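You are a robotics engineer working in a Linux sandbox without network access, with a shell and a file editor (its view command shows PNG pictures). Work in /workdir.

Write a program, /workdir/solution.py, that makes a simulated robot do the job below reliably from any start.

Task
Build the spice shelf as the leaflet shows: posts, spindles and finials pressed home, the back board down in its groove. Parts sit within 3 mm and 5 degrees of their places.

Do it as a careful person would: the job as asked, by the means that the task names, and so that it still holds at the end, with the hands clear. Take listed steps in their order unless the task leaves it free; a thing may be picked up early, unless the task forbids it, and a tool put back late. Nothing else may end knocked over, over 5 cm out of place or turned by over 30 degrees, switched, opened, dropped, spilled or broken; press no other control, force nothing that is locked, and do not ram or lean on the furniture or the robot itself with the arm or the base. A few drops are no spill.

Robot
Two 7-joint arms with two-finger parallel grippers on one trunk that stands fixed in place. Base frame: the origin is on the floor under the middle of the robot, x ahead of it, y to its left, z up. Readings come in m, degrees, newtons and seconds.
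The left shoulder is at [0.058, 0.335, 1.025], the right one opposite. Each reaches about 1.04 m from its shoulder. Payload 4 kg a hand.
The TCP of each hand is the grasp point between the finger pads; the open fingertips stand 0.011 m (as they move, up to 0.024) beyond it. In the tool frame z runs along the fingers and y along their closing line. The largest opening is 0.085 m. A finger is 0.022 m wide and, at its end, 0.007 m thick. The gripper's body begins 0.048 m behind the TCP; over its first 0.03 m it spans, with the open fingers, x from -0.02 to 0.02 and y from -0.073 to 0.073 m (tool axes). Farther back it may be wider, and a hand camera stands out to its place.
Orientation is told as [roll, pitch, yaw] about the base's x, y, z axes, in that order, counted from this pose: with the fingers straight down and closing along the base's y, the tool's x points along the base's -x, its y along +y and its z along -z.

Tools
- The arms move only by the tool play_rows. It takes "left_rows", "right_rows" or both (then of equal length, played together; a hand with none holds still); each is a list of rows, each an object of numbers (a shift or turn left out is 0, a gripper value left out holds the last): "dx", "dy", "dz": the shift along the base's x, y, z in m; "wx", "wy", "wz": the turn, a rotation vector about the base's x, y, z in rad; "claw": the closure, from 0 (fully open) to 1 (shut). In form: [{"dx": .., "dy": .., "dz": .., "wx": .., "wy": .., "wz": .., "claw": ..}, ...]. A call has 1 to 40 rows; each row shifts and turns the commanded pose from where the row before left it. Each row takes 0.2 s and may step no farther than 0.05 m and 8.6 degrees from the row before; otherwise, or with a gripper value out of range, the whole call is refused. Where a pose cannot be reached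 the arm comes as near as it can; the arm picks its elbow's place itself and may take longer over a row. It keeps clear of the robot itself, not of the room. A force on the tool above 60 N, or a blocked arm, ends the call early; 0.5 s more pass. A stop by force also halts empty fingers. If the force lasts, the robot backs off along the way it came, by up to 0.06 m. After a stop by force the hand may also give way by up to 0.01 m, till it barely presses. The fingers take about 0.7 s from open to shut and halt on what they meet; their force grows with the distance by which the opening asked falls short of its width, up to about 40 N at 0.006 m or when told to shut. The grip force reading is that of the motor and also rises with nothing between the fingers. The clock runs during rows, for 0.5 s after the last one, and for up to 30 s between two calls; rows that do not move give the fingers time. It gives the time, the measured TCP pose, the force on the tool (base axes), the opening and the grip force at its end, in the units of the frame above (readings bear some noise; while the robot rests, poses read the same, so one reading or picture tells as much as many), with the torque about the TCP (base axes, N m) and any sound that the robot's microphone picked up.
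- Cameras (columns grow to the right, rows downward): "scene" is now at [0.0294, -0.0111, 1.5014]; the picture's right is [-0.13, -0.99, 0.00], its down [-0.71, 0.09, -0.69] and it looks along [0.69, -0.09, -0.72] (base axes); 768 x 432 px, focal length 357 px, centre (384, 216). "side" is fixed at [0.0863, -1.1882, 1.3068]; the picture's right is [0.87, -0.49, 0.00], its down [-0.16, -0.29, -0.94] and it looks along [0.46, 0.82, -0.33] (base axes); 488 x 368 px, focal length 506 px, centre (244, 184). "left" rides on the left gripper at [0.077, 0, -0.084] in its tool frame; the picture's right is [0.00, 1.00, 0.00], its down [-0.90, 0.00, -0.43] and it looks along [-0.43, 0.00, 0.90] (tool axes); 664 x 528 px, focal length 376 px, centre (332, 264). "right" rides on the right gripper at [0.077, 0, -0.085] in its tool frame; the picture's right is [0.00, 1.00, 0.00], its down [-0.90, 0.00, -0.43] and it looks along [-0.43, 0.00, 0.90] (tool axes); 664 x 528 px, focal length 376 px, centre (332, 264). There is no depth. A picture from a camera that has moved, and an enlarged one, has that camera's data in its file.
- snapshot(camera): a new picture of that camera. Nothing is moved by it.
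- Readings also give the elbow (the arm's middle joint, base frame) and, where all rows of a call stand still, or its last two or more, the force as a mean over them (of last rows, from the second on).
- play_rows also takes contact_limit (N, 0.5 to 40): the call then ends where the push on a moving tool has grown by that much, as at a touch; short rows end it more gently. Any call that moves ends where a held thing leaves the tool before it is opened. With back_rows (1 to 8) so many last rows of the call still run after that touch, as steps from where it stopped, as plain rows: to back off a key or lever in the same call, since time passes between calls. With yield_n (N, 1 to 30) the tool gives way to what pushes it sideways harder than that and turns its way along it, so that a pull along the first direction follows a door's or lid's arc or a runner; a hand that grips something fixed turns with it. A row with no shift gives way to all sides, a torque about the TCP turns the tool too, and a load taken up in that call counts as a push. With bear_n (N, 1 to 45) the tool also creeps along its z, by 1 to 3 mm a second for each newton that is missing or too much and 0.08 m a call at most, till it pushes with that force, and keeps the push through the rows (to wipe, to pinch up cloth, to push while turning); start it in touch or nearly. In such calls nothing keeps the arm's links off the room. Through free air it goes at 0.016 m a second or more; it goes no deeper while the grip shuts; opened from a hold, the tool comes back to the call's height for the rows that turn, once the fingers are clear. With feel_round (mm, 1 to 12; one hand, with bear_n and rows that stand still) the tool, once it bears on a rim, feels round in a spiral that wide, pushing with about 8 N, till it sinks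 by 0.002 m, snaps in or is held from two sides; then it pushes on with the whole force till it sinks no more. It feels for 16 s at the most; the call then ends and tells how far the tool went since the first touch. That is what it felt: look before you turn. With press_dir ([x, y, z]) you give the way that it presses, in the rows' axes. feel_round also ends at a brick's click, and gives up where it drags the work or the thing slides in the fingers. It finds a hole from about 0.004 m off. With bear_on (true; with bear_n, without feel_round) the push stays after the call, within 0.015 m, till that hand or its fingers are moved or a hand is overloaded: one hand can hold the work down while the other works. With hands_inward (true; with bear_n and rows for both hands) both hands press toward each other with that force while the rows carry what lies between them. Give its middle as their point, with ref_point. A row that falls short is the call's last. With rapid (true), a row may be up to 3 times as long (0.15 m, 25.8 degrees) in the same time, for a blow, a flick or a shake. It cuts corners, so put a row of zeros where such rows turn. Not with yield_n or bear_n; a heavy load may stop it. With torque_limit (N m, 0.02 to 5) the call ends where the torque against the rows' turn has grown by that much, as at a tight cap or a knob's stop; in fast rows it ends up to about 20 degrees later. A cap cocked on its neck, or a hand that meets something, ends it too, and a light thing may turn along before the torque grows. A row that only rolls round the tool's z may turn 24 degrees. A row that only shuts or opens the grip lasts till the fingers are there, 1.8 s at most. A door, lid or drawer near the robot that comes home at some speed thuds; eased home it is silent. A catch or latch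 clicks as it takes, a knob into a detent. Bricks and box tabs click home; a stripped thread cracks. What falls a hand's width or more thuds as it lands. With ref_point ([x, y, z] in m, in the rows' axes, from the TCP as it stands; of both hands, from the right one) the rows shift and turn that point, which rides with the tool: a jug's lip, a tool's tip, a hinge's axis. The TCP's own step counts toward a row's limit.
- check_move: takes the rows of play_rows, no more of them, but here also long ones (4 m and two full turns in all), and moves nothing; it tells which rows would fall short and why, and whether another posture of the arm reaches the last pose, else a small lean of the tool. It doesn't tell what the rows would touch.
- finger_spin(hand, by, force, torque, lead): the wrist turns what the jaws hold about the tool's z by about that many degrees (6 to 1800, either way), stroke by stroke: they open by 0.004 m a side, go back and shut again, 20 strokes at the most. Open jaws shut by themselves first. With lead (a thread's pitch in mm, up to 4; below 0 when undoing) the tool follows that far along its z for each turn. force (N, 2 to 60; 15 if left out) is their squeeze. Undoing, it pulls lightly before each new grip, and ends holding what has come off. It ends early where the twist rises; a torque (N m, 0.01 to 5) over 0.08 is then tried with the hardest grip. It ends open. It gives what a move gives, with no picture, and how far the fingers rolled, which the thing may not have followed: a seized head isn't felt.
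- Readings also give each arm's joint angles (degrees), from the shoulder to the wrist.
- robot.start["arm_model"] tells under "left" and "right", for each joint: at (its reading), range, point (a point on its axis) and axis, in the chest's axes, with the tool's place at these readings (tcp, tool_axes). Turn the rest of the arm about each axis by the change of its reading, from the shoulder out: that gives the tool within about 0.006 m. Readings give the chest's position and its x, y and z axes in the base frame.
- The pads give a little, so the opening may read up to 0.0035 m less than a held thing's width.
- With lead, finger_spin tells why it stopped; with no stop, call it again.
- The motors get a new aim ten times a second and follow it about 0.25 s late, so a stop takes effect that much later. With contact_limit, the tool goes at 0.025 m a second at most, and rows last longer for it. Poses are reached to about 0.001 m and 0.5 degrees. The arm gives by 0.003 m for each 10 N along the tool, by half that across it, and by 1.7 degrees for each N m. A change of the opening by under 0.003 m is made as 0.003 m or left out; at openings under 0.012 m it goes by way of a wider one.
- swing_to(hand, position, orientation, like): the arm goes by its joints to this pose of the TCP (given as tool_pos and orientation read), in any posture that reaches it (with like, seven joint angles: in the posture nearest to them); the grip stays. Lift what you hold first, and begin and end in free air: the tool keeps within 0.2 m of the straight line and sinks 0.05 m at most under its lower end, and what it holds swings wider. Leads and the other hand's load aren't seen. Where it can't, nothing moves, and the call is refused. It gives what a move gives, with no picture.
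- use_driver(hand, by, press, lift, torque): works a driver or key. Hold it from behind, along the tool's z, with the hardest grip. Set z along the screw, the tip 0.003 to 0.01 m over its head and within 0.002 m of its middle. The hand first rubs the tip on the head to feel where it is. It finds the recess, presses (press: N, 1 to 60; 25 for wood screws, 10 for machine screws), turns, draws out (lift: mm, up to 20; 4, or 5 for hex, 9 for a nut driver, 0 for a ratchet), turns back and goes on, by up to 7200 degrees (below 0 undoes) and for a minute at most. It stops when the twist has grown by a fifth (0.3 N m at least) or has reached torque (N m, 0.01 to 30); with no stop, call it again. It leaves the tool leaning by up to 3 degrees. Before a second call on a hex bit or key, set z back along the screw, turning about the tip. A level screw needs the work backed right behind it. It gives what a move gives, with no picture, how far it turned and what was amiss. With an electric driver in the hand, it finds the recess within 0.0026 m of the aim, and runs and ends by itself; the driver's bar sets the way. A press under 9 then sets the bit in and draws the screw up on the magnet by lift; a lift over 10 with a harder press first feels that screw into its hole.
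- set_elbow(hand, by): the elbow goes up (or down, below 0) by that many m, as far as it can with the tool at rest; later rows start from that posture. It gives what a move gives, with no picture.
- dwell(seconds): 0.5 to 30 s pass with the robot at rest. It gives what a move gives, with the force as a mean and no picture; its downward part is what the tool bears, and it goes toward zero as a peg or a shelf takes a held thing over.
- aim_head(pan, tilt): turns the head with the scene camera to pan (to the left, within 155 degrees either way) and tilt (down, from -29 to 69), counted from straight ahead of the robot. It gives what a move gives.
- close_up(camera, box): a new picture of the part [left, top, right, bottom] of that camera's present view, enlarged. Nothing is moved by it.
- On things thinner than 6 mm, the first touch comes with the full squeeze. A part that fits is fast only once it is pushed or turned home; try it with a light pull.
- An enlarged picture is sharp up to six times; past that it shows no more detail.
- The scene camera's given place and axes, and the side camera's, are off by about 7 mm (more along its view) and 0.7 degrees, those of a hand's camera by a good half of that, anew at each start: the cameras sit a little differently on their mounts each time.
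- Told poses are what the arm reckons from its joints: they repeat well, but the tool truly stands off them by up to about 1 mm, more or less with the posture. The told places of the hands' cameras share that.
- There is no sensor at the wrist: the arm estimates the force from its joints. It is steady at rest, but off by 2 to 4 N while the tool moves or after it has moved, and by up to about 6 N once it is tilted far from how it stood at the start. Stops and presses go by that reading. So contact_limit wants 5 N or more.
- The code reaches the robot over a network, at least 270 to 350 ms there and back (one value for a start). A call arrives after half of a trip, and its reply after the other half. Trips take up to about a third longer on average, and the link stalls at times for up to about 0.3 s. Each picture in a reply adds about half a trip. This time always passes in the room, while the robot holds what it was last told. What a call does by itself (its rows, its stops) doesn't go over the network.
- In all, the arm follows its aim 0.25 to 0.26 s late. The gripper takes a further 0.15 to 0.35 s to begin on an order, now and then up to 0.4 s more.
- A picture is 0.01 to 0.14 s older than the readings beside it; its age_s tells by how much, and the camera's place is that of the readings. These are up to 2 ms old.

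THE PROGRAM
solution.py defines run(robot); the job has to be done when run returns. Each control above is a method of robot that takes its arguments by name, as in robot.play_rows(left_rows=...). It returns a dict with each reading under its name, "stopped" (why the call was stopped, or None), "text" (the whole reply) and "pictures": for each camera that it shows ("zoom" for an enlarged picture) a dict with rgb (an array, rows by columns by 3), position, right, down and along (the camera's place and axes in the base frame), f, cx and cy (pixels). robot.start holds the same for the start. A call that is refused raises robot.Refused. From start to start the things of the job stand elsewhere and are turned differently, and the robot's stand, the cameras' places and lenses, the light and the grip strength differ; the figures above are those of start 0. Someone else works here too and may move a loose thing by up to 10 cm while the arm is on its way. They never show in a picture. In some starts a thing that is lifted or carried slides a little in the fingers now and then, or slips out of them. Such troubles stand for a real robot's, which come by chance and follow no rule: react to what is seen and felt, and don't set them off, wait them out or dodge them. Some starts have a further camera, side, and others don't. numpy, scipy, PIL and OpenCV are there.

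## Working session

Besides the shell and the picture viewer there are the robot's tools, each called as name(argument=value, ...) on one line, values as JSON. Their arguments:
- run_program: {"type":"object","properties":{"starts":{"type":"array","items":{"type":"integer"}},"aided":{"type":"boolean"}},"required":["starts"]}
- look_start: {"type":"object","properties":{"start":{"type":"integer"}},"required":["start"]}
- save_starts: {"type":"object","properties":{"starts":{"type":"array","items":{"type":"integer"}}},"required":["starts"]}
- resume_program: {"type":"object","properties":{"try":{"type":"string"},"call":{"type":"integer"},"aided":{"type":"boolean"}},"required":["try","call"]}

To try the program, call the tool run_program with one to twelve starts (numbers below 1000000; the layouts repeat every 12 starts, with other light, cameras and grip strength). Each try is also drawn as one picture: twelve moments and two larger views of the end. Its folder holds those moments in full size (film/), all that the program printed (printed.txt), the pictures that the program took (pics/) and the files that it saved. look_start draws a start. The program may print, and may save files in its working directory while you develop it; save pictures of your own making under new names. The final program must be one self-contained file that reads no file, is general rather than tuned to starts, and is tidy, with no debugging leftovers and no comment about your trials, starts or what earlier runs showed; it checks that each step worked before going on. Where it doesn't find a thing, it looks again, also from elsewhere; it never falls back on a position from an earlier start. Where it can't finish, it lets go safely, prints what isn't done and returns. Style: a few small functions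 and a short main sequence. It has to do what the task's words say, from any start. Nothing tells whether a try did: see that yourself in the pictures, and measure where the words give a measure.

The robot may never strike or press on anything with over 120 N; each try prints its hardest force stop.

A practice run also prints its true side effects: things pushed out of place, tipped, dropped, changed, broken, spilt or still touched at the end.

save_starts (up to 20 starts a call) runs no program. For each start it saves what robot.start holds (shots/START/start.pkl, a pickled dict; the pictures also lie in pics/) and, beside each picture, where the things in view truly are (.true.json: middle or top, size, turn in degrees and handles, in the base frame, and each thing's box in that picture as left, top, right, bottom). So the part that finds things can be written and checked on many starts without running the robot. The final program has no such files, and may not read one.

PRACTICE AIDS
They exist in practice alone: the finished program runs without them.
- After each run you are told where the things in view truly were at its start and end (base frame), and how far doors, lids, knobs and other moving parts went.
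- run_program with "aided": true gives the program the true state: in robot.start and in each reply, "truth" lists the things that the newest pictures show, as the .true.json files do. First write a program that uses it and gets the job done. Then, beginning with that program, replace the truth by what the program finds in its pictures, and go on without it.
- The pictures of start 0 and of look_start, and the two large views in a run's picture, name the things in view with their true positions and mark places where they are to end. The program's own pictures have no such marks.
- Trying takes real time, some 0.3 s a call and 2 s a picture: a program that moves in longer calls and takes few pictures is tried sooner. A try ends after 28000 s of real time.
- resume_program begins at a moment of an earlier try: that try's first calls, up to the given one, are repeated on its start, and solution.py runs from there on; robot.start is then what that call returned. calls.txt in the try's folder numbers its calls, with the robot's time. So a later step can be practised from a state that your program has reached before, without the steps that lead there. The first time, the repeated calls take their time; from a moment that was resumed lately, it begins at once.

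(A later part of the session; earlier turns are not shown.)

run_program(starts=[720,721,722,723,724,725,726,727,728,729,730,731], aided=true)

```text
start 720: the program ran to its end; ended at 140 s after 51 calls; force stops 0; side effects: none; picture: runs/027_start720/film.png
truly, at the start (base frame, m): gallery rail middle [0.605, -0.13, 0.77], turned -90.0 degrees; arched back board middle [0.825, -0.13, 0.796], turned -90.0 degrees; turned spindle middle [0.675, 0.24, 0.786], turned -90.0 degrees; turned spindle middle [0.675, 0.194, 0.786], turned -90.0 degrees; turned spindle middle [0.675, 0.148, 0.786], turned -90.0 degrees; turned spindle middle [0.675, 0.102, 0.786], turned -90.0 degrees; turned spindle middle [0.75, 0.217, 0.786], turned -90.0 degrees; turned spindle middle [0.75, 0.171, 0.786], turned -90.0 degrees; turned spindle middle [0.75, 0.125, 0.786], turned -90.0 degrees; corner post middle [0.77, -0.358, 0.762], turned 177.0 degrees; brass finial middle [0.685, -0.37, 0.763], turned -143.0 degrees; corner post middle [0.825, -0.482, 0.762], turned -111.0 degrees; brass finial middle [0.511, -0.237, 0.75], turned 35.0 degrees; oak shelf board middle [0.715, -0.13, 0.761], turned -90.0 degrees; shelf kit board middle [0.715, -0.13, 0.756], turned -90.0 degrees
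truly, at the end (base frame, m): gallery rail middle [0.605, -0.13, 0.77], turned -90.0 degrees; arched back board middle [0.825, -0.13, 0.796], turned -90.0 degrees; turned spindle middle [0.675, 0.24, 0.786], turned -90.0 degrees; turned spindle middle [0.675, 0.194, 0.786], turned -90.0 degrees; turned spindle middle [0.675, 0.148, 0.786], turned -90.0 degrees; turned spindle middle [0.675, 0.102, 0.786], turned -90.0 degrees; turned spindle middle [0.75, 0.217, 0.786], turned -90.0 degrees; turned spindle middle [0.75, 0.171, 0.786], turned -90.0 degrees; turned spindle middle [0.75, 0.125, 0.786], turned -90.0 degrees; corner post middle [0.782, -0.167, 0.774], turned 72.0 degrees; brass finial middle [0.685, -0.37, 0.763], turned -143.0 degrees; corner post middle [0.763, -0.34, 0.763], turned -116.0 degrees; brass finial middle [0.511, -0.237, 0.75], turned 35.0 degrees
truly, parts that move: laser bracket slides from 0 (shut) to 160 (open) mm: -0 at the start, -0 to -0 on the way, -0 at the end

start 721: the program ran to its end; ended at 126 s after 42 calls; force stops 0; side effects: none; picture: runs/027_start721/film.png
truly, at the start (base frame, m): gallery rail middle [0.605, -0.03, 0.77], turned -90.0 degrees; arched back board middle [0.825, -0.03, 0.796], turned -90.0 degrees; turned spindle middle [0.675, 0.34, 0.786], turned -90.0 degrees; turned spindle middle [0.675, 0.294, 0.786], turned -90.0 degrees; turned spindle middle [0.675, 0.248, 0.786], turned -90.0 degrees; turned spindle middle [0.675, 0.202, 0.786], turned -90.0 degrees; turned spindle middle [0.75, 0.317, 0.786], turned -90.0 degrees; turned spindle middle [0.75, 0.271, 0.786], turned -90.0 degrees; turned spindle middle [0.75, 0.225, 0.786], turned -90.0 degrees; corner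 post middle [0.788, -0.261, 0.762], turned -67.0 degrees; brass finial middle [0.58, -0.295, 0.763], turned -64.0 degrees; corner post middle [0.831, -0.405, 0.762], turned 158.0 degrees; brass finial middle [0.73, -0.253, 0.763], turned 152.0 degrees; oak shelf board middle [0.715, -0.03, 0.761], turned -90.0 degrees; shelf kit board middle [0.715, -0.03, 0.756], turned -90.0 degrees
truly, at the end (base frame, m): gallery rail middle [0.605, -0.03, 0.77], turned -90.0 degrees; arched back board middle [0.825, -0.03, 0.796], turned -90.0 degrees; turned spindle middle [0.675, 0.34, 0.786], turned -90.0 degrees; turned spindle middle [0.675, 0.294, 0.786], turned -90.0 degrees; turned spindle middle [0.675, 0.248, 0.786], turned -90.0 degrees; turned spindle middle [0.675, 0.202, 0.786], turned -90.0 degrees; turned spindle middle [0.75, 0.317, 0.786], turned -90.0 degrees; turned spindle middle [0.75, 0.271, 0.786], turned -90.0 degrees; turned spindle middle [0.75, 0.225, 0.786], turned -90.0 degrees; corner post middle [0.628, -0.257, 0.761], turned -172.0 degrees; brass finial middle [0.58, -0.295, 0.763], turned -64.0 degrees; corner post middle [0.85, -0.239, 0.762], turned -178.0 degrees; brass finial middle [0.73, -0.253, 0.763], turned 152.0 degrees; lettered mug middle [0.44, 0.995, 0.978], turned -38.0 degrees
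truly, parts that move: laser bracket slides from 0 (shut) to 160 (open) mm: -0 at the start, -0 to -0 on the way, -0 at the end

start 722: the program ran to its end; ended at 118 s after 40 calls; force stops 0; side effects: none; picture: runs/027_start722/film.png
truly, at the start (base frame, m): gallery rail middle [0.605, -0.03, 0.77], turned -90.0 degrees; arched back board middle [0.825, -0.03, 0.796], turned -90.0 degrees; turned spindle middle [0.675, 0.34, 0.786], turned -90.0 degrees; turned spindle middle [0.675, 0.294, 0.786], turned -90.0 degrees; turned spindle middle [0.675, 0.248, 0.786], turned -90.0 degrees; turned spindle middle [0.675, 0.202, 0.786], turned -90.0 degrees; turned spindle middle [0.75, 0.317, 0.786], turned -90.0 degrees; turned spindle middle [0.75, 0.271, 0.786], turned -90.0 degrees; turned spindle middle [0.75, 0.225, 0.786], turned -90.0 degrees; corner post middle [0.737, -0.248, 0.762], turned 45.0 degrees; brass finial middle [0.517, -0.315, 0.75], turned -88.0 degrees; corner post middle [0.773, -0.434, 0.762], turned 141.0 degrees; brass finial middle [0.613, -0.292, 0.763], turned -148.0 degrees; oak shelf board middle [0.715, -0.03, 0.761], turned -90.0 degrees; shelf kit board middle [0.715, -0.03, 0.756], turned -90.0 degrees
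truly, at the end (base frame, m): gallery rail middle [0.605, -0.03, 0.77], turned -90.0 degrees; arched back board middle [0.825, -0.03, 0.796], turned -90.0 degrees; turned spindle middle [0.675, 0.34, 0.786], turned -90.0 degrees; turned spindle middle [0.675, 0.294, 0.786], turned -90.0 degrees; turned spindle middle [0.675, 0.248, 0.786], turned -90.0 degrees; turned spindle middle [0.675, 0.202, 0.786], turned -90.0 degrees; turned spindle middle [0.75, 0.317, 0.786], turned -90.0 degrees; turned spindle middle [0.75, 0.271, 0.786], turned -90.0 degrees; turned spindle middle [0.75, 0.225, 0.786], turned -90.0 degrees; corner post middle [0.623, -0.394, 0.762], turned 174.0 degrees; brass finial middle [0.517, -0.315, 0.75], turned -88.0 degrees; corner post middle [0.784, -0.362, 0.765], turned 74.0 degrees; brass finial middle [0.613, -0.292, 0.763], turned -148.0 degrees

start 723: the program ran to its end; ended at 118 s after 37 calls; force stops 0; side effects: none; picture: runs/027_start723/film.png
truly, at the start (base frame, m): gallery rail middle [0.605, -0.03, 0.77], turned -90.0 degrees; arched back board middle [0.825, -0.03, 0.796], turned -90.0 degrees; turned spindle middle [0.675, 0.34, 0.786], turned -90.0 degrees; turned spindle middle [0.675, 0.294, 0.786], turned -90.0 degrees; turned spindle middle [0.675, 0.248, 0.786], turned -90.0 degrees; turned spindle middle [0.675, 0.202, 0.786], turned -90.0 degrees; turned spindle middle [0.75, 0.317, 0.786], turned -90.0 degrees; turned spindle middle [0.75, 0.271, 0.786], turned -90.0 degrees; turned spindle middle [0.75, 0.225, 0.786], turned -90.0 degrees; corner post middle [0.773, -0.259, 0.762], turned 31.0 degrees; brass finial middle [0.592, -0.266, 0.763], turned -162.0 degrees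; corner post middle [0.788, -0.389, 0.762], turned 91.0 degrees; brass finial middle [0.703, -0.298, 0.763], turned 18.0 degrees; oak shelf board middle [0.715, -0.03, 0.761], turned -90.0 degrees; shelf kit board middle [0.715, -0.03, 0.756], turned -90.0 degrees
truly, at the end (base frame, m): gallery rail middle [0.605, -0.03, 0.77], turned -90.0 degrees; arched back board middle [0.825, -0.03, 0.796], turned -90.0 degrees; turned spindle middle [0.675, 0.34, 0.786], turned -90.0 degrees; turned spindle middle [0.675, 0.294, 0.786], turned -90.0 degrees; turned spindle middle [0.675, 0.248, 0.786], turned -90.0 degrees; turned spindle middle [0.675, 0.202, 0.786], turned -90.0 degrees; turned spindle middle [0.75, 0.317, 0.786], turned -90.0 degrees; turned spindle middle [0.75, 0.271, 0.786], turned -90.0 degrees; turned spindle middle [0.75, 0.225, 0.786], turned -90.0 degrees; corner post middle [0.719, -0.331, 0.762], turned 176.0 degrees; brass finial middle [0.592, -0.266, 0.763], turned -162.0 degrees; corner post middle [0.843, -0.323, 0.762], turned 140.0 degrees; brass finial middle [0.619, -0.253, 0.763], turned 32.0 degrees; lettered mug middle [0.44, 0.995, 0.978], turned -38.0 degrees

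start 724: the program ran to its end; ended at 120 s after 39 calls; force stops 0; side effects: none; picture: runs/027_start724/film.png
truly, at the start (base frame, m): gallery rail middle [0.605, -0.03, 0.77], turned -90.0 degrees; arched back board middle [0.825, -0.03, 0.796], turned -90.0 degrees; turned spindle middle [0.675, 0.34, 0.786], turned -90.0 degrees; turned spindle middle [0.675, 0.294, 0.786], turned -90.0 degrees; turned spindle middle [0.675, 0.248, 0.786], turned -90.0 degrees; turned spindle middle [0.675, 0.202, 0.786], turned -90.0 degrees; turned spindle middle [0.75, 0.317, 0.786], turned -90.0 degrees; turned spindle middle [0.75, 0.271, 0.786], turned -90.0 degrees; turned spindle middle [0.75, 0.225, 0.786], turned -90.0 degrees; corner post middle [0.842, -0.239, 0.762], turned 142.0 degrees; brass finial middle [0.514, -0.22, 0.75], turned 90.0 degrees; corner post middle [0.785, -0.429, 0.762], turned 4.0 degrees; brass finial middle [0.646, -0.257, 0.763], turned 108.0 degrees; oak shelf board middle [0.715, -0.03, 0.761], turned -90.0 degrees; shelf kit board middle [0.715, -0.03, 0.756], turned -90.0 degrees; water bottle middle [0.581, 1.014, 1.046], turned 20.0 degrees
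truly, at the end (base frame, m): gallery rail middle [0.605, -0.03, 0.77], turned -90.0 degrees; arched back board middle [0.825, -0.03, 0.796], turned -90.0 degrees; turned spindle middle [0.675, 0.34, 0.786], turned -90.0 degrees; turned spindle middle [0.675, 0.294, 0.786], turned -90.0 degrees; turned spindle middle [0.675, 0.248, 0.786], turned -90.0 degrees; turned spindle middle [0.675, 0.202, 0.786], turned -90.0 degrees; turned spindle middle [0.75, 0.317, 0.786], turned -90.0 degrees; turned spindle middle [0.75, 0.271, 0.786], turned -90.0 degrees; turned spindle middle [0.75, 0.225, 0.786], turned -90.0 degrees; corner post middle [0.802, -0.124, 0.775], turned 9.0 degrees; brass finial middle [0.514, -0.22, 0.75], turned 90.0 degrees; corner post middle [0.804, -0.253, 0.762], turned -31.0 degrees; brass finial middle [0.646, -0.257, 0.763], turned 108.0 degrees
truly, parts that move: laser bracket slides from 0 (shut) to 160 (open) mm: -0 at the start, -0 to -0 on the way, -0 at the end

start 725: the program ran to its end; ended at 87 s after 31 calls; force stops 0; side effects: none; picture: runs/027_start725/film.png
truly, at the start (base frame, m): gallery rail middle [0.52, 0.406, 0.77], turned -45.0 degrees; arched back board middle [0.675, 0.562, 0.796], turned -45.0 degrees; turned spindle middle [0.308, 0.718, 0.786], turned -45.0 degrees; turned spindle middle [0.34, 0.685, 0.786], turned -45.0 degrees; turned spindle middle [0.373, 0.653, 0.786], turned -45.0 degrees; turned spindle middle [0.405, 0.62, 0.786], turned -45.0 degrees; turned spindle middle [0.377, 0.754, 0.786], turned -45.0 degrees; turned spindle middle [0.41, 0.722, 0.786], turned -45.0 degrees; turned spindle middle [0.442, 0.689, 0.786], turned -45.0 degrees; corner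 post middle [0.856, 0.369, 0.762], turned 122.0 degrees; brass finial middle [0.692, 0.235, 0.763], turned 135.0 degrees; corner post middle [0.905, 0.345, 0.762], turned -154.0 degrees; brass finial middle [0.718, 0.315, 0.763], turned 54.0 degrees; oak shelf board middle [0.598, 0.484, 0.761], turned -45.0 degrees
truly, at the end (base frame, m): gallery rail middle [0.52, 0.406, 0.77], turned -45.0 degrees; arched back board middle [0.675, 0.562, 0.796], turned -45.0 degrees; turned spindle middle [0.308, 0.718, 0.786], turned -45.0 degrees; turned spindle middle [0.34, 0.685, 0.786], turned -45.0 degrees; turned spindle middle [0.373, 0.653, 0.786], turned -45.0 degrees; turned spindle middle [0.405, 0.62, 0.786], turned -45.0 degrees; turned spindle middle [0.377, 0.754, 0.786], turned -45.0 degrees; turned spindle middle [0.41, 0.722, 0.786], turned -45.0 degrees; turned spindle middle [0.442, 0.689, 0.786], turned -45.0 degrees; corner post middle [0.814, 0.396, 0.762], turned -20.0 degrees; brass finial middle [0.692, 0.235, 0.763], turned 135.0 degrees; corner post middle [0.877, 0.371, 0.762], turned 117.0 degrees; brass finial middle [0.718, 0.315, 0.763], turned 54.0 degrees; oak shelf board middle [0.598, 0.484, 0.761], turned -45.0 degrees; shelf kit board middle [0.598, 0.484, 0.756], turned -45.0 degrees

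start 726: the program ran to its end; ended at 128 s after 40 calls; force stops 0; side effects: none; picture: runs/027_start726/film.png
truly, at the start (base frame, m): gallery rail middle [0.605, 0.02, 0.77], turned -90.0 degrees; arched back board middle [0.825, 0.02, 0.796], turned -90.0 degrees; turned spindle middle [0.675, 0.39, 0.786], turned -90.0 degrees; turned spindle middle [0.675, 0.344, 0.786], turned -90.0 degrees; turned spindle middle [0.675, 0.298, 0.786], turned -90.0 degrees; turned spindle middle [0.675, 0.252, 0.786], turned -90.0 degrees; turned spindle middle [0.75, 0.367, 0.786], turned -90.0 degrees; turned spindle middle [0.75, 0.321, 0.786], turned -90.0 degrees; turned spindle middle [0.75, 0.275, 0.786], turned -90.0 degrees; corner post middle [0.84, -0.182, 0.762], turned -32.0 degrees; brass finial middle [0.584, -0.2, 0.763], turned -177.0 degrees; corner post middle [0.761, -0.362, 0.762], turned 52.0 degrees; brass finial middle [0.622, -0.21, 0.763], turned 71.0 degrees; oak shelf board middle [0.715, 0.02, 0.761], turned -90.0 degrees; shelf kit board middle [0.715, 0.02, 0.756], turned -90.0 degrees
truly, at the end (base frame, m): gallery rail middle [0.605, 0.02, 0.77], turned -90.0 degrees; arched back board middle [0.825, 0.02, 0.796], turned -90.0 degrees; turned spindle middle [0.675, 0.39, 0.786], turned -90.0 degrees; turned spindle middle [0.675, 0.344, 0.786], turned -90.0 degrees; turned spindle middle [0.675, 0.298, 0.786], turned -90.0 degrees; turned spindle middle [0.675, 0.252, 0.786], turned -90.0 degrees; turned spindle middle [0.75, 0.367, 0.786], turned -90.0 degrees; turned spindle middle [0.75, 0.321, 0.786], turned -90.0 degrees; turned spindle middle [0.75, 0.275, 0.786], turned -90.0 degrees; corner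 post middle [0.701, -0.208, 0.762], turned -39.0 degrees; brass finial middle [0.584, -0.2, 0.763], turned -177.0 degrees; corner post middle [0.79, -0.25, 0.766], turned 95.0 degrees; brass finial middle [0.622, -0.21, 0.763], turned 71.0 degrees

start 727: the program ran to its end; ended at 92 s after 34 calls; force stops 0; side effects: none; picture: runs/027_start727/film.png
truly, at the start (base frame, m): gallery rail middle [0.52, 0.406, 0.77], turned -45.0 degrees; arched back board middle [0.675, 0.562, 0.796], turned -45.0 degrees; turned spindle middle [0.308, 0.718, 0.786], turned -45.0 degrees; turned spindle middle [0.34, 0.685, 0.786], turned -45.0 degrees; turned spindle middle [0.373, 0.653, 0.786], turned -45.0 degrees; turned spindle middle [0.405, 0.62, 0.786], turned -45.0 degrees; turned spindle middle [0.377, 0.754, 0.786], turned -45.0 degrees; turned spindle middle [0.41, 0.722, 0.786], turned -45.0 degrees; turned spindle middle [0.442, 0.689, 0.786], turned -45.0 degrees; corner post middle [0.845, 0.38, 0.762], turned -149.0 degrees; brass finial middle [0.695, 0.269, 0.763], turned 133.0 degrees; corner post middle [0.926, 0.263, 0.762], turned -149.0 degrees; brass finial middle [0.691, 0.21, 0.763], turned -1.0 degrees; oak shelf board middle [0.598, 0.484, 0.761], turned -45.0 degrees; shelf kit board middle [0.598, 0.484, 0.756], turned -45.0 degrees
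truly, at the end (base frame, m): gallery rail middle [0.52, 0.406, 0.77], turned -45.0 degrees; arched back board middle [0.675, 0.562, 0.796], turned -45.0 degrees; turned spindle middle [0.308, 0.718, 0.786], turned -45.0 degrees; turned spindle middle [0.34, 0.685, 0.786], turned -45.0 degrees; turned spindle middle [0.373, 0.653, 0.786], turned -45.0 degrees; turned spindle middle [0.405, 0.62, 0.786], turned -45.0 degrees; turned spindle middle [0.377, 0.754, 0.786], turned -45.0 degrees; turned spindle middle [0.41, 0.722, 0.786], turned -45.0 degrees; turned spindle middle [0.442, 0.689, 0.786], turned -45.0 degrees; corner post middle [0.753, 0.349, 0.762], turned -25.0 degrees; brass finial middle [0.695, 0.269, 0.763], turned 133.0 degrees; corner post middle [0.863, 0.321, 0.762], turned -113.0 degrees; brass finial middle [0.691, 0.21, 0.763], turned -1.0 degrees; oak shelf board middle [0.598, 0.484, 0.761], turned -45.0 degrees; shelf kit board middle [0.598, 0.484, 0.756], turned -45.0 degrees

start 728: the program ran to its end; ended at 137 s after 44 calls; force stops 0; side effects: none; picture: runs/027_start728/film.png
truly, at the start (base frame, m): gallery rail middle [0.605, -0.08, 0.77], turned -90.0 degrees; arched back board middle [0.825, -0.08, 0.796], turned -90.0 degrees; turned spindle middle [0.675, 0.29, 0.786], turned -90.0 degrees; turned spindle middle [0.675, 0.244, 0.786], turned -90.0 degrees; turned spindle middle [0.675, 0.198, 0.786], turned -90.0 degrees; turned spindle middle [0.675, 0.152, 0.786], turned -90.0 degrees; turned spindle middle [0.75, 0.267, 0.786], turned -90.0 degrees; turned spindle middle [0.75, 0.221, 0.786], turned -90.0 degrees; turned spindle middle [0.75, 0.175, 0.786], turned -90.0 degrees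; corner post middle [0.84, -0.38, 0.762], turned 162.0 degrees; brass finial middle [0.597, -0.281, 0.763], turned -70.0 degrees; corner post middle [0.807, -0.411, 0.762], turned -127.0 degrees; brass finial middle [0.705, -0.315, 0.763], turned -178.0 degrees; oak shelf board middle [0.715, -0.08, 0.761], turned -90.0 degrees
truly, at the end (base frame, m): gallery rail middle [0.605, -0.08, 0.77], turned -90.0 degrees; arched back board middle [0.825, -0.08, 0.796], turned -90.0 degrees; turned spindle middle [0.675, 0.29, 0.786], turned -90.0 degrees; turned spindle middle [0.675, 0.244, 0.786], turned -90.0 degrees; turned spindle middle [0.675, 0.198, 0.786], turned -90.0 degrees; turned spindle middle [0.675, 0.152, 0.786], turned -90.0 degrees; turned spindle middle [0.75, 0.267, 0.786], turned -90.0 degrees; turned spindle middle [0.75, 0.221, 0.786], turned -90.0 degrees; turned spindle middle [0.75, 0.175, 0.786], turned -90.0 degrees; corner post middle [0.795, -0.218, 0.761], turned -178.0 degrees; brass finial middle [0.597, -0.281, 0.763], turned -70.0 degrees; corner post middle [0.638, -0.386, 0.762], turned 176.0 degrees; brass finial middle [0.705, -0.315, 0.763], turned -178.0 degrees; lettered mug middle [0.44, 0.945, 0.978], turned -38.0 degrees; water bottle middle [0.581, 0.964, 1.046], turned 20.0 degrees

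start 729: the program ran to its end; ended at 133 s after 45 calls; force stops 0; side effects: none; picture: runs/027_start729/film.png
truly, at the start (base frame, m): gallery rail middle [0.605, -0.03, 0.77], turned -90.0 degrees; arched back board middle [0.825, -0.03, 0.796], turned -90.0 degrees; turned spindle middle [0.675, 0.34, 0.786], turned -90.0 degrees; turned spindle middle [0.675, 0.294, 0.786], turned -90.0 degrees; turned spindle middle [0.675, 0.248, 0.786], turned -90.0 degrees; turned spindle middle [0.675, 0.202, 0.786], turned -90.0 degrees; turned spindle middle [0.75, 0.317, 0.786], turned -90.0 degrees; turned spindle middle [0.75, 0.271, 0.786], turned -90.0 degrees; turned spindle middle [0.75, 0.225, 0.786], turned -90.0 degrees; corner post middle [0.815, -0.225, 0.762], turned 169.0 degrees; brass finial middle [0.521, -0.019, 0.75], turned -111.0 degrees; corner post middle [0.782, -0.35, 0.762], turned -146.0 degrees; brass finial middle [0.67, -0.36, 0.763], turned -90.0 degrees; oak shelf board middle [0.715, -0.03, 0.761], turned -90.0 degrees; shelf kit board middle [0.715, -0.03, 0.756], turned -90.0 degrees
truly, at the end (base frame, m): gallery rail middle [0.605, -0.03, 0.77], turned -90.0 degrees; arched back board middle [0.825, -0.03, 0.796], turned -90.0 degrees; turned spindle middle [0.675, 0.34, 0.786], turned -90.0 degrees; turned spindle middle [0.675, 0.294, 0.786], turned -90.0 degrees; turned spindle middle [0.675, 0.248, 0.786], turned -90.0 degrees; turned spindle middle [0.675, 0.202, 0.786], turned -90.0 degrees; turned spindle middle [0.75, 0.317, 0.786], turned -90.0 degrees; turned spindle middle [0.75, 0.271, 0.786], turned -90.0 degrees; turned spindle middle [0.75, 0.225, 0.786], turned -90.0 degrees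; corner post middle [0.624, -0.252, 0.762], turned -171.0 degrees; brass finial middle [0.521, -0.019, 0.75], turned -111.0 degrees; corner post middle [1.051, -0.242, 0.75], turned -3.0 degrees; brass finial middle [0.67, -0.36, 0.763], turned -90.0 degrees; lettered mug middle [0.44, 0.995, 0.978], turned -38.0 degrees

start 730: the program ran to its end; ended at 120 s after 40 calls; force stops 0; side effects: none; picture: runs/027_start730/film.png
truly, at the start (base frame, m): gallery rail middle [0.605, -0.03, 0.77], turned -90.0 degrees; arched back board middle [0.825, -0.03, 0.796], turned -90.0 degrees; turned spindle middle [0.675, 0.34, 0.786], turned -90.0 degrees; turned spindle middle [0.675, 0.294, 0.786], turned -90.0 degrees; turned spindle middle [0.675, 0.248, 0.786], turned -90.0 degrees; turned spindle middle [0.675, 0.202, 0.786], turned -90.0 degrees; turned spindle middle [0.75, 0.317, 0.786], turned -90.0 degrees; turned spindle middle [0.75, 0.271, 0.786], turned -90.0 degrees; turned spindle middle [0.75, 0.225, 0.786], turned -90.0 degrees; corner post middle [0.739, -0.259, 0.762], turned 30.0 degrees; brass finial middle [0.576, -0.281, 0.763], turned 103.0 degrees; corner post middle [0.814, -0.345, 0.762], turned 154.0 degrees; brass finial middle [0.633, -0.299, 0.763], turned -27.0 degrees; oak shelf board middle [0.715, -0.03, 0.761], turned -90.0 degrees
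truly, at the end (base frame, m): gallery rail middle [0.605, -0.03, 0.77], turned -90.0 degrees; arched back board middle [0.825, -0.03, 0.796], turned -90.0 degrees; turned spindle middle [0.675, 0.34, 0.786], turned -90.0 degrees; turned spindle middle [0.675, 0.294, 0.786], turned -90.0 degrees; turned spindle middle [0.675, 0.248, 0.786], turned -90.0 degrees; turned spindle middle [0.675, 0.202, 0.786], turned -90.0 degrees; turned spindle middle [0.75, 0.317, 0.786], turned -90.0 degrees; turned spindle middle [0.75, 0.271, 0.786], turned -90.0 degrees; turned spindle middle [0.75, 0.225, 0.786], turned -90.0 degrees; corner post middle [0.639, -0.378, 0.762], turned 171.0 degrees; brass finial middle [0.576, -0.281, 0.763], turned 103.0 degrees; corner post middle [0.812, -0.244, 0.762], turned 62.0 degrees; brass finial middle [0.633, -0.299, 0.763], turned -27.0 degrees; lettered mug middle [0.44, 0.995, 0.978], turned -38.0 degrees

start 731: the program ran to its end; ended at 131 s after 41 calls; force stops 0; side effects: none; picture: runs/027_start731/film.png
truly, at the start (base frame, m): gallery rail middle [0.605, -0.03, 0.77], turned -90.0 degrees; arched back board middle [0.825, -0.03, 0.796], turned -90.0 degrees; turned spindle middle [0.675, 0.34, 0.786], turned -90.0 degrees; turned spindle middle [0.675, 0.294, 0.786], turned -90.0 degrees; turned spindle middle [0.675, 0.248, 0.786], turned -90.0 degrees; turned spindle middle [0.675, 0.202, 0.786], turned -90.0 degrees; turned spindle middle [0.75, 0.317, 0.786], turned -90.0 degrees; turned spindle middle [0.75, 0.271, 0.786], turned -90.0 degrees; turned spindle middle [0.75, 0.225, 0.786], turned -90.0 degrees; corner post middle [0.798, -0.221, 0.762], turned -112.0 degrees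; brass finial middle [0.597, -0.288, 0.763], turned 7.0 degrees; corner post middle [0.768, -0.416, 0.762], turned 6.0 degrees; brass finial middle [0.619, -0.242, 0.763], turned -147.0 degrees; oak shelf board middle [0.715, -0.03, 0.761], turned -90.0 degrees; shelf kit board middle [0.715, -0.03, 0.756], turned -90.0 degrees
truly, at the end (base frame, m): gallery rail middle [0.605, -0.03, 0.77], turned -90.0 degrees; arched back board middle [0.825, -0.03, 0.796], turned -90.0 degrees; turned spindle middle [0.675, 0.34, 0.786], turned -90.0 degrees; turned spindle middle [0.675, 0.294, 0.786], turned -90.0 degrees; turned spindle middle [0.675, 0.248, 0.786], turned -90.0 degrees; turned spindle middle [0.675, 0.202, 0.786], turned -90.0 degrees; turned spindle middle [0.75, 0.317, 0.786], turned -90.0 degrees; turned spindle middle [0.75, 0.271, 0.786], turned -90.0 degrees; turned spindle middle [0.75, 0.225, 0.786], turned -90.0 degrees; corner post middle [0.612, -0.334, 0.762], turned -179.0 degrees; brass finial middle [0.597, -0.288, 0.763], turned 7.0 degrees; corner post middle [0.839, -0.232, 0.762], turned -164.0 degrees; brass finial middle [0.619, -0.242, 0.763], turned -147.0 degrees; lettered mug middle [0.44, 0.995, 0.978], turned -38.0 degrees
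```

```bash
cd /workdir && ls && wc -l src/*.py
```

```text
__pycache__
build.sh
cal1.py
cal2.py
chk.py
ed.py
ev.sh
exp1.py
exp10.py
exp11.py
exp12.py
exp13.py
exp14.py
exp2.py
exp3.py
exp4.py
exp5.py
exp6.py
exp7.py
exp8.py
exp9.py
handm.py
inject.py
last.sh
lay
lg.sh
lib0.py
lint.py
meas.py
meas2.py
mont.py
pics
runs
shots
solution.py
solution_v6_clean.py
src
src_v1
src_v2
src_v3
src_v3b
src_v4
src_v5
src_v5b
src_v6
start0
strip.py
sum.py
t1.py
t2.py
t3.py
t4.py
t5.py
t6.py
t7.py
t7b.py
t8.py
t_loc.py
tcov.py
tdet.py
tgap.py
tl.py
tleaf.py
tplan.py
tposts.py
trail.py
trail2.py
tstage.py
tstat.py
tsur.py
ttri.py
vv.py
  165 src/a_base.py
  115 src/b_kit.py
  329 src/c_parts.py
  286 src/d_arm.py
   38 src/dev.py
  165 src/e_plan.py
  239 src/f_bench.py
  332 src/g_steps.py
   38 src/h_main.py
 1707 total
```

```bash
cd /workdir && grep -E 'leg|INJECT|ENDED' runs/027_*/log.txt | cut -c1-220
```

```text
runs/027_start720/log.txt:  leg 7 top 30.0 to [  80. -210.   17.]
runs/027_start720/log.txt:  leg 32 top 75.2 to [-41. 177.  49.]
runs/027_start720/log.txt:INJECT [  58. -232.   -8.] at [  51. -113.   57.] [-0.7  0.7  0.4] 11
runs/027_start720/log.txt:ENDED [ 67. -37.   4.]
runs/027_start720/log.txt:  leg 14 top 40.0 to [  98. -210.   32.]
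runs/027_start720/log.txt:  leg 29 top 45.0 to [ -90. -220.   17.]
runs/027_start720/log.txt:INJECT [  98. -354.   -8.] at [  40. -212.   39.] [ 0.9 -0.4 -0.3] 8
runs/027_start720/log.txt:ENDED [  48. -210.   -7.]
runs/027_start721/log.txt:  leg 17 top 40.0 to [ -80. -220.   17.]
runs/027_start721/log.txt:  leg 18 top 50.0 to [ 100. -210.   32.]
runs/027_start721/log.txt:  leg 22 top 53.8 to [-118. -133.   54.]
runs/027_start721/log.txt:INJECT [ 107. -381.   -8.] at [  69. -206.   34.] [0.  1.  0.1] 3
runs/027_start721/log.txt:ENDED [ 135. -208.   -8.]
runs/027_start722/log.txt:  leg 17 top 30.0 to [ -80. -360.   17.]
runs/027_start722/log.txt:  leg 19 top 30.0 to [  80. -210.    7.]
runs/027_start722/log.txt:INJECT [  65. -395.   -8.] at [  71. -316.   22.] [-1.   0.2  0. ] 9
runs/027_start722/log.txt:ENDED [  69. -332.   -5.]
runs/027_start723/log.txt:  leg 19 top 40.0 to [ -80. -300.   17.]
runs/027_start723/log.txt:INJECT [  53. -229.   -8.] at [ -53. -287.   32.] [ 0.3  0.9 -0. ] 14
runs/027_start723/log.txt:ENDED [   4. -301.   -8.]
runs/027_start723/log.txt:  leg 16 top 30.0 to [  80. -210.    7.]
runs/027_start723/log.txt:INJECT [  68. -359.   -8.] at [  78. -237.   22.] [0.8 0.6 0. ] 12
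runs/027_start723/log.txt:ENDED [ 128. -292.   -8.]
runs/027_start724/log.txt:  leg 42 top 110.0 to [-24. 157.  49.]
runs/027_start724/log.txt:INJECT [ 130. -206.   -8.] at [ 69. -61.  99.] [-0.4 -0.8  0.4] 20
runs/027_start724/log.txt:ENDED [ 87. -94.   5.]
runs/027_start724/log.txt:  leg 18 top 80.0 to [  80. -210.   72.]
runs/027_start724/log.txt:  leg 16 top 79.3 to [ -80. -300.   17.]
runs/027_start724/log.txt:INJECT [  70. -405.   -8.] at [  46. -230.   60.] [ 0.4  0.9 -0. ] 4
runs/027_start724/log.txt:ENDED [  89. -223.   -8.]
runs/027_start725/log.txt:  leg 8 top 30.0 to [  96. -210.   22.]
runs/027_start725/log.txt:  leg 21 top 53.9 to [-100. -300.   17.]
runs/027_start725/log.txt:INJECT [  97. -267.   -8.] at [  59. -227.   46.] [ 0.9  0.5 -0. ] 5
runs/027_start725/log.txt:ENDED [  91. -216.   -8.]
runs/027_start725/log.txt:  leg 15 top 60.0 to [ 100. -210.   27.]
runs/027_start725/log.txt:INJECT [ 124. -316.   -8.] at [ 112. -264.   52.] [-1.   0.3 -0. ] 9
runs/027_start725/log.txt:ENDED [ 118. -278.   -8.]
runs/027_start726/log.txt:  leg 28 top 60.0 to [ -80. -300.   17.]
runs/027_start726/log.txt:INJECT [ 121. -200.   -8.] at [ -10. -268.   54.] [ 0.7  0.7 -0.1] 17
runs/027_start726/log.txt:ENDED [ -14. -228.   -8.]
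runs/027_start726/log.txt:  leg 16 top 30.0 to [  80. -210.   17.]
runs/027_start726/log.txt:INJECT [  40. -373.   -8.] at [  55. -254.   22.] [1.  0.2 0. ] 12
runs/027_start726/log.txt:ENDED [  75. -270.   -4.]
runs/027_start727/log.txt:  leg 8 top 70.0 to [ 100. -210.   62.]
runs/027_start727/log.txt:  leg 17 top 70.1 to [ -80. -300.   17.]
runs/027_start727/log.txt:INJECT [ 105. -244.   -8.] at [  16. -251.   41.] [-0.9 -0.5 -0. ] 8
runs/027_start727/log.txt:ENDED [  14. -206.   -8.]
runs/027_start727/log.txt:  leg 17 top 60.0 to [  80. -210.   52.]
runs/027_start727/log.txt:INJECT [  68. -397.   -8.] at [  76. -277.   38.] [-0.3  1.  -0. ] 11
runs/027_start727/log.txt:ENDED [  72. -303.   -8.]
runs/027_start728/log.txt:  leg 12 top 80.0 to [ 100. -210.   72.]
runs/027_start728/log.txt:  leg 41 top 86.4 to [-24. 157.  49.]
runs/027_start728/log.txt:INJECT [ 126. -304.   -8.] at [  66. -111.   80.] [-0.9  0.4 -0. ] 11
runs/027_start728/log.txt:ENDED [  80. -139.   -9.]
runs/027_start728/log.txt:  leg 12 top 30.0 to [  80. -210.   22.]
runs/027_start728/log.txt:  leg 16 top 35.0 to [ -80. -300.   17.]
runs/027_start729/log.txt:  leg 24 top 80.0 to [ -80. -220.   17.]
runs/027_start729/log.txt:INJECT [ 103. -200.   -8.] at [ -80. -220.   62.] [-0.1  1.  -0. ] 20
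runs/027_start729/log.txt:ENDED [ -91. -222.   -8.]
runs/027_start729/log.txt:  leg 13 top 30.0 to [  80. -210.    7.]
runs/027_start729/log.txt:INJECT [  68. -315.   -8.] at [  80. -210.   14.] [ 0.1 -1.   0. ] 12
runs/027_start729/log.txt:ENDED [ 336. -212.  -20.]
runs/027_start730/log.txt:  leg 17 top 30.0 to [ -80. -360.   17.]
runs/027_start730/log.txt:ENDED [ -76. -348.   -8.]
runs/027_start730/log.txt:  leg 11 top 25.0 to [ 100. -210.   17.]
runs/027_start730/log.txt:INJECT [ 108. -309.   -8.] at [ 100. -210.   17.] [-0.9  0.5  0. ] 11
runs/027_start730/log.txt:ENDED [  97. -214.   -8.]
runs/027_start731/log.txt:  leg 26 top 40.0 to [ -90. -310.   17.]
runs/027_start731/log.txt:INJECT [  81. -187.   -8.] at [ -90. -310.   17.] [0. 1. 0.] 26
runs/027_start731/log.txt:ENDED [-103. -305.   -7.]
runs/027_start731/log.txt:  leg 16 top 30.0 to [  80. -210.   12.]
runs/027_start731/log.txt:  leg 17 top 29.8 to [  90. -210.   17.]
runs/027_start731/log.txt:INJECT [  51. -375.   -8.] at [  84. -207.   22.] [ 0.1 -1.   0. ] 12
runs/027_start731/log.txt:ENDED [ 124. -203.   -7.]
```

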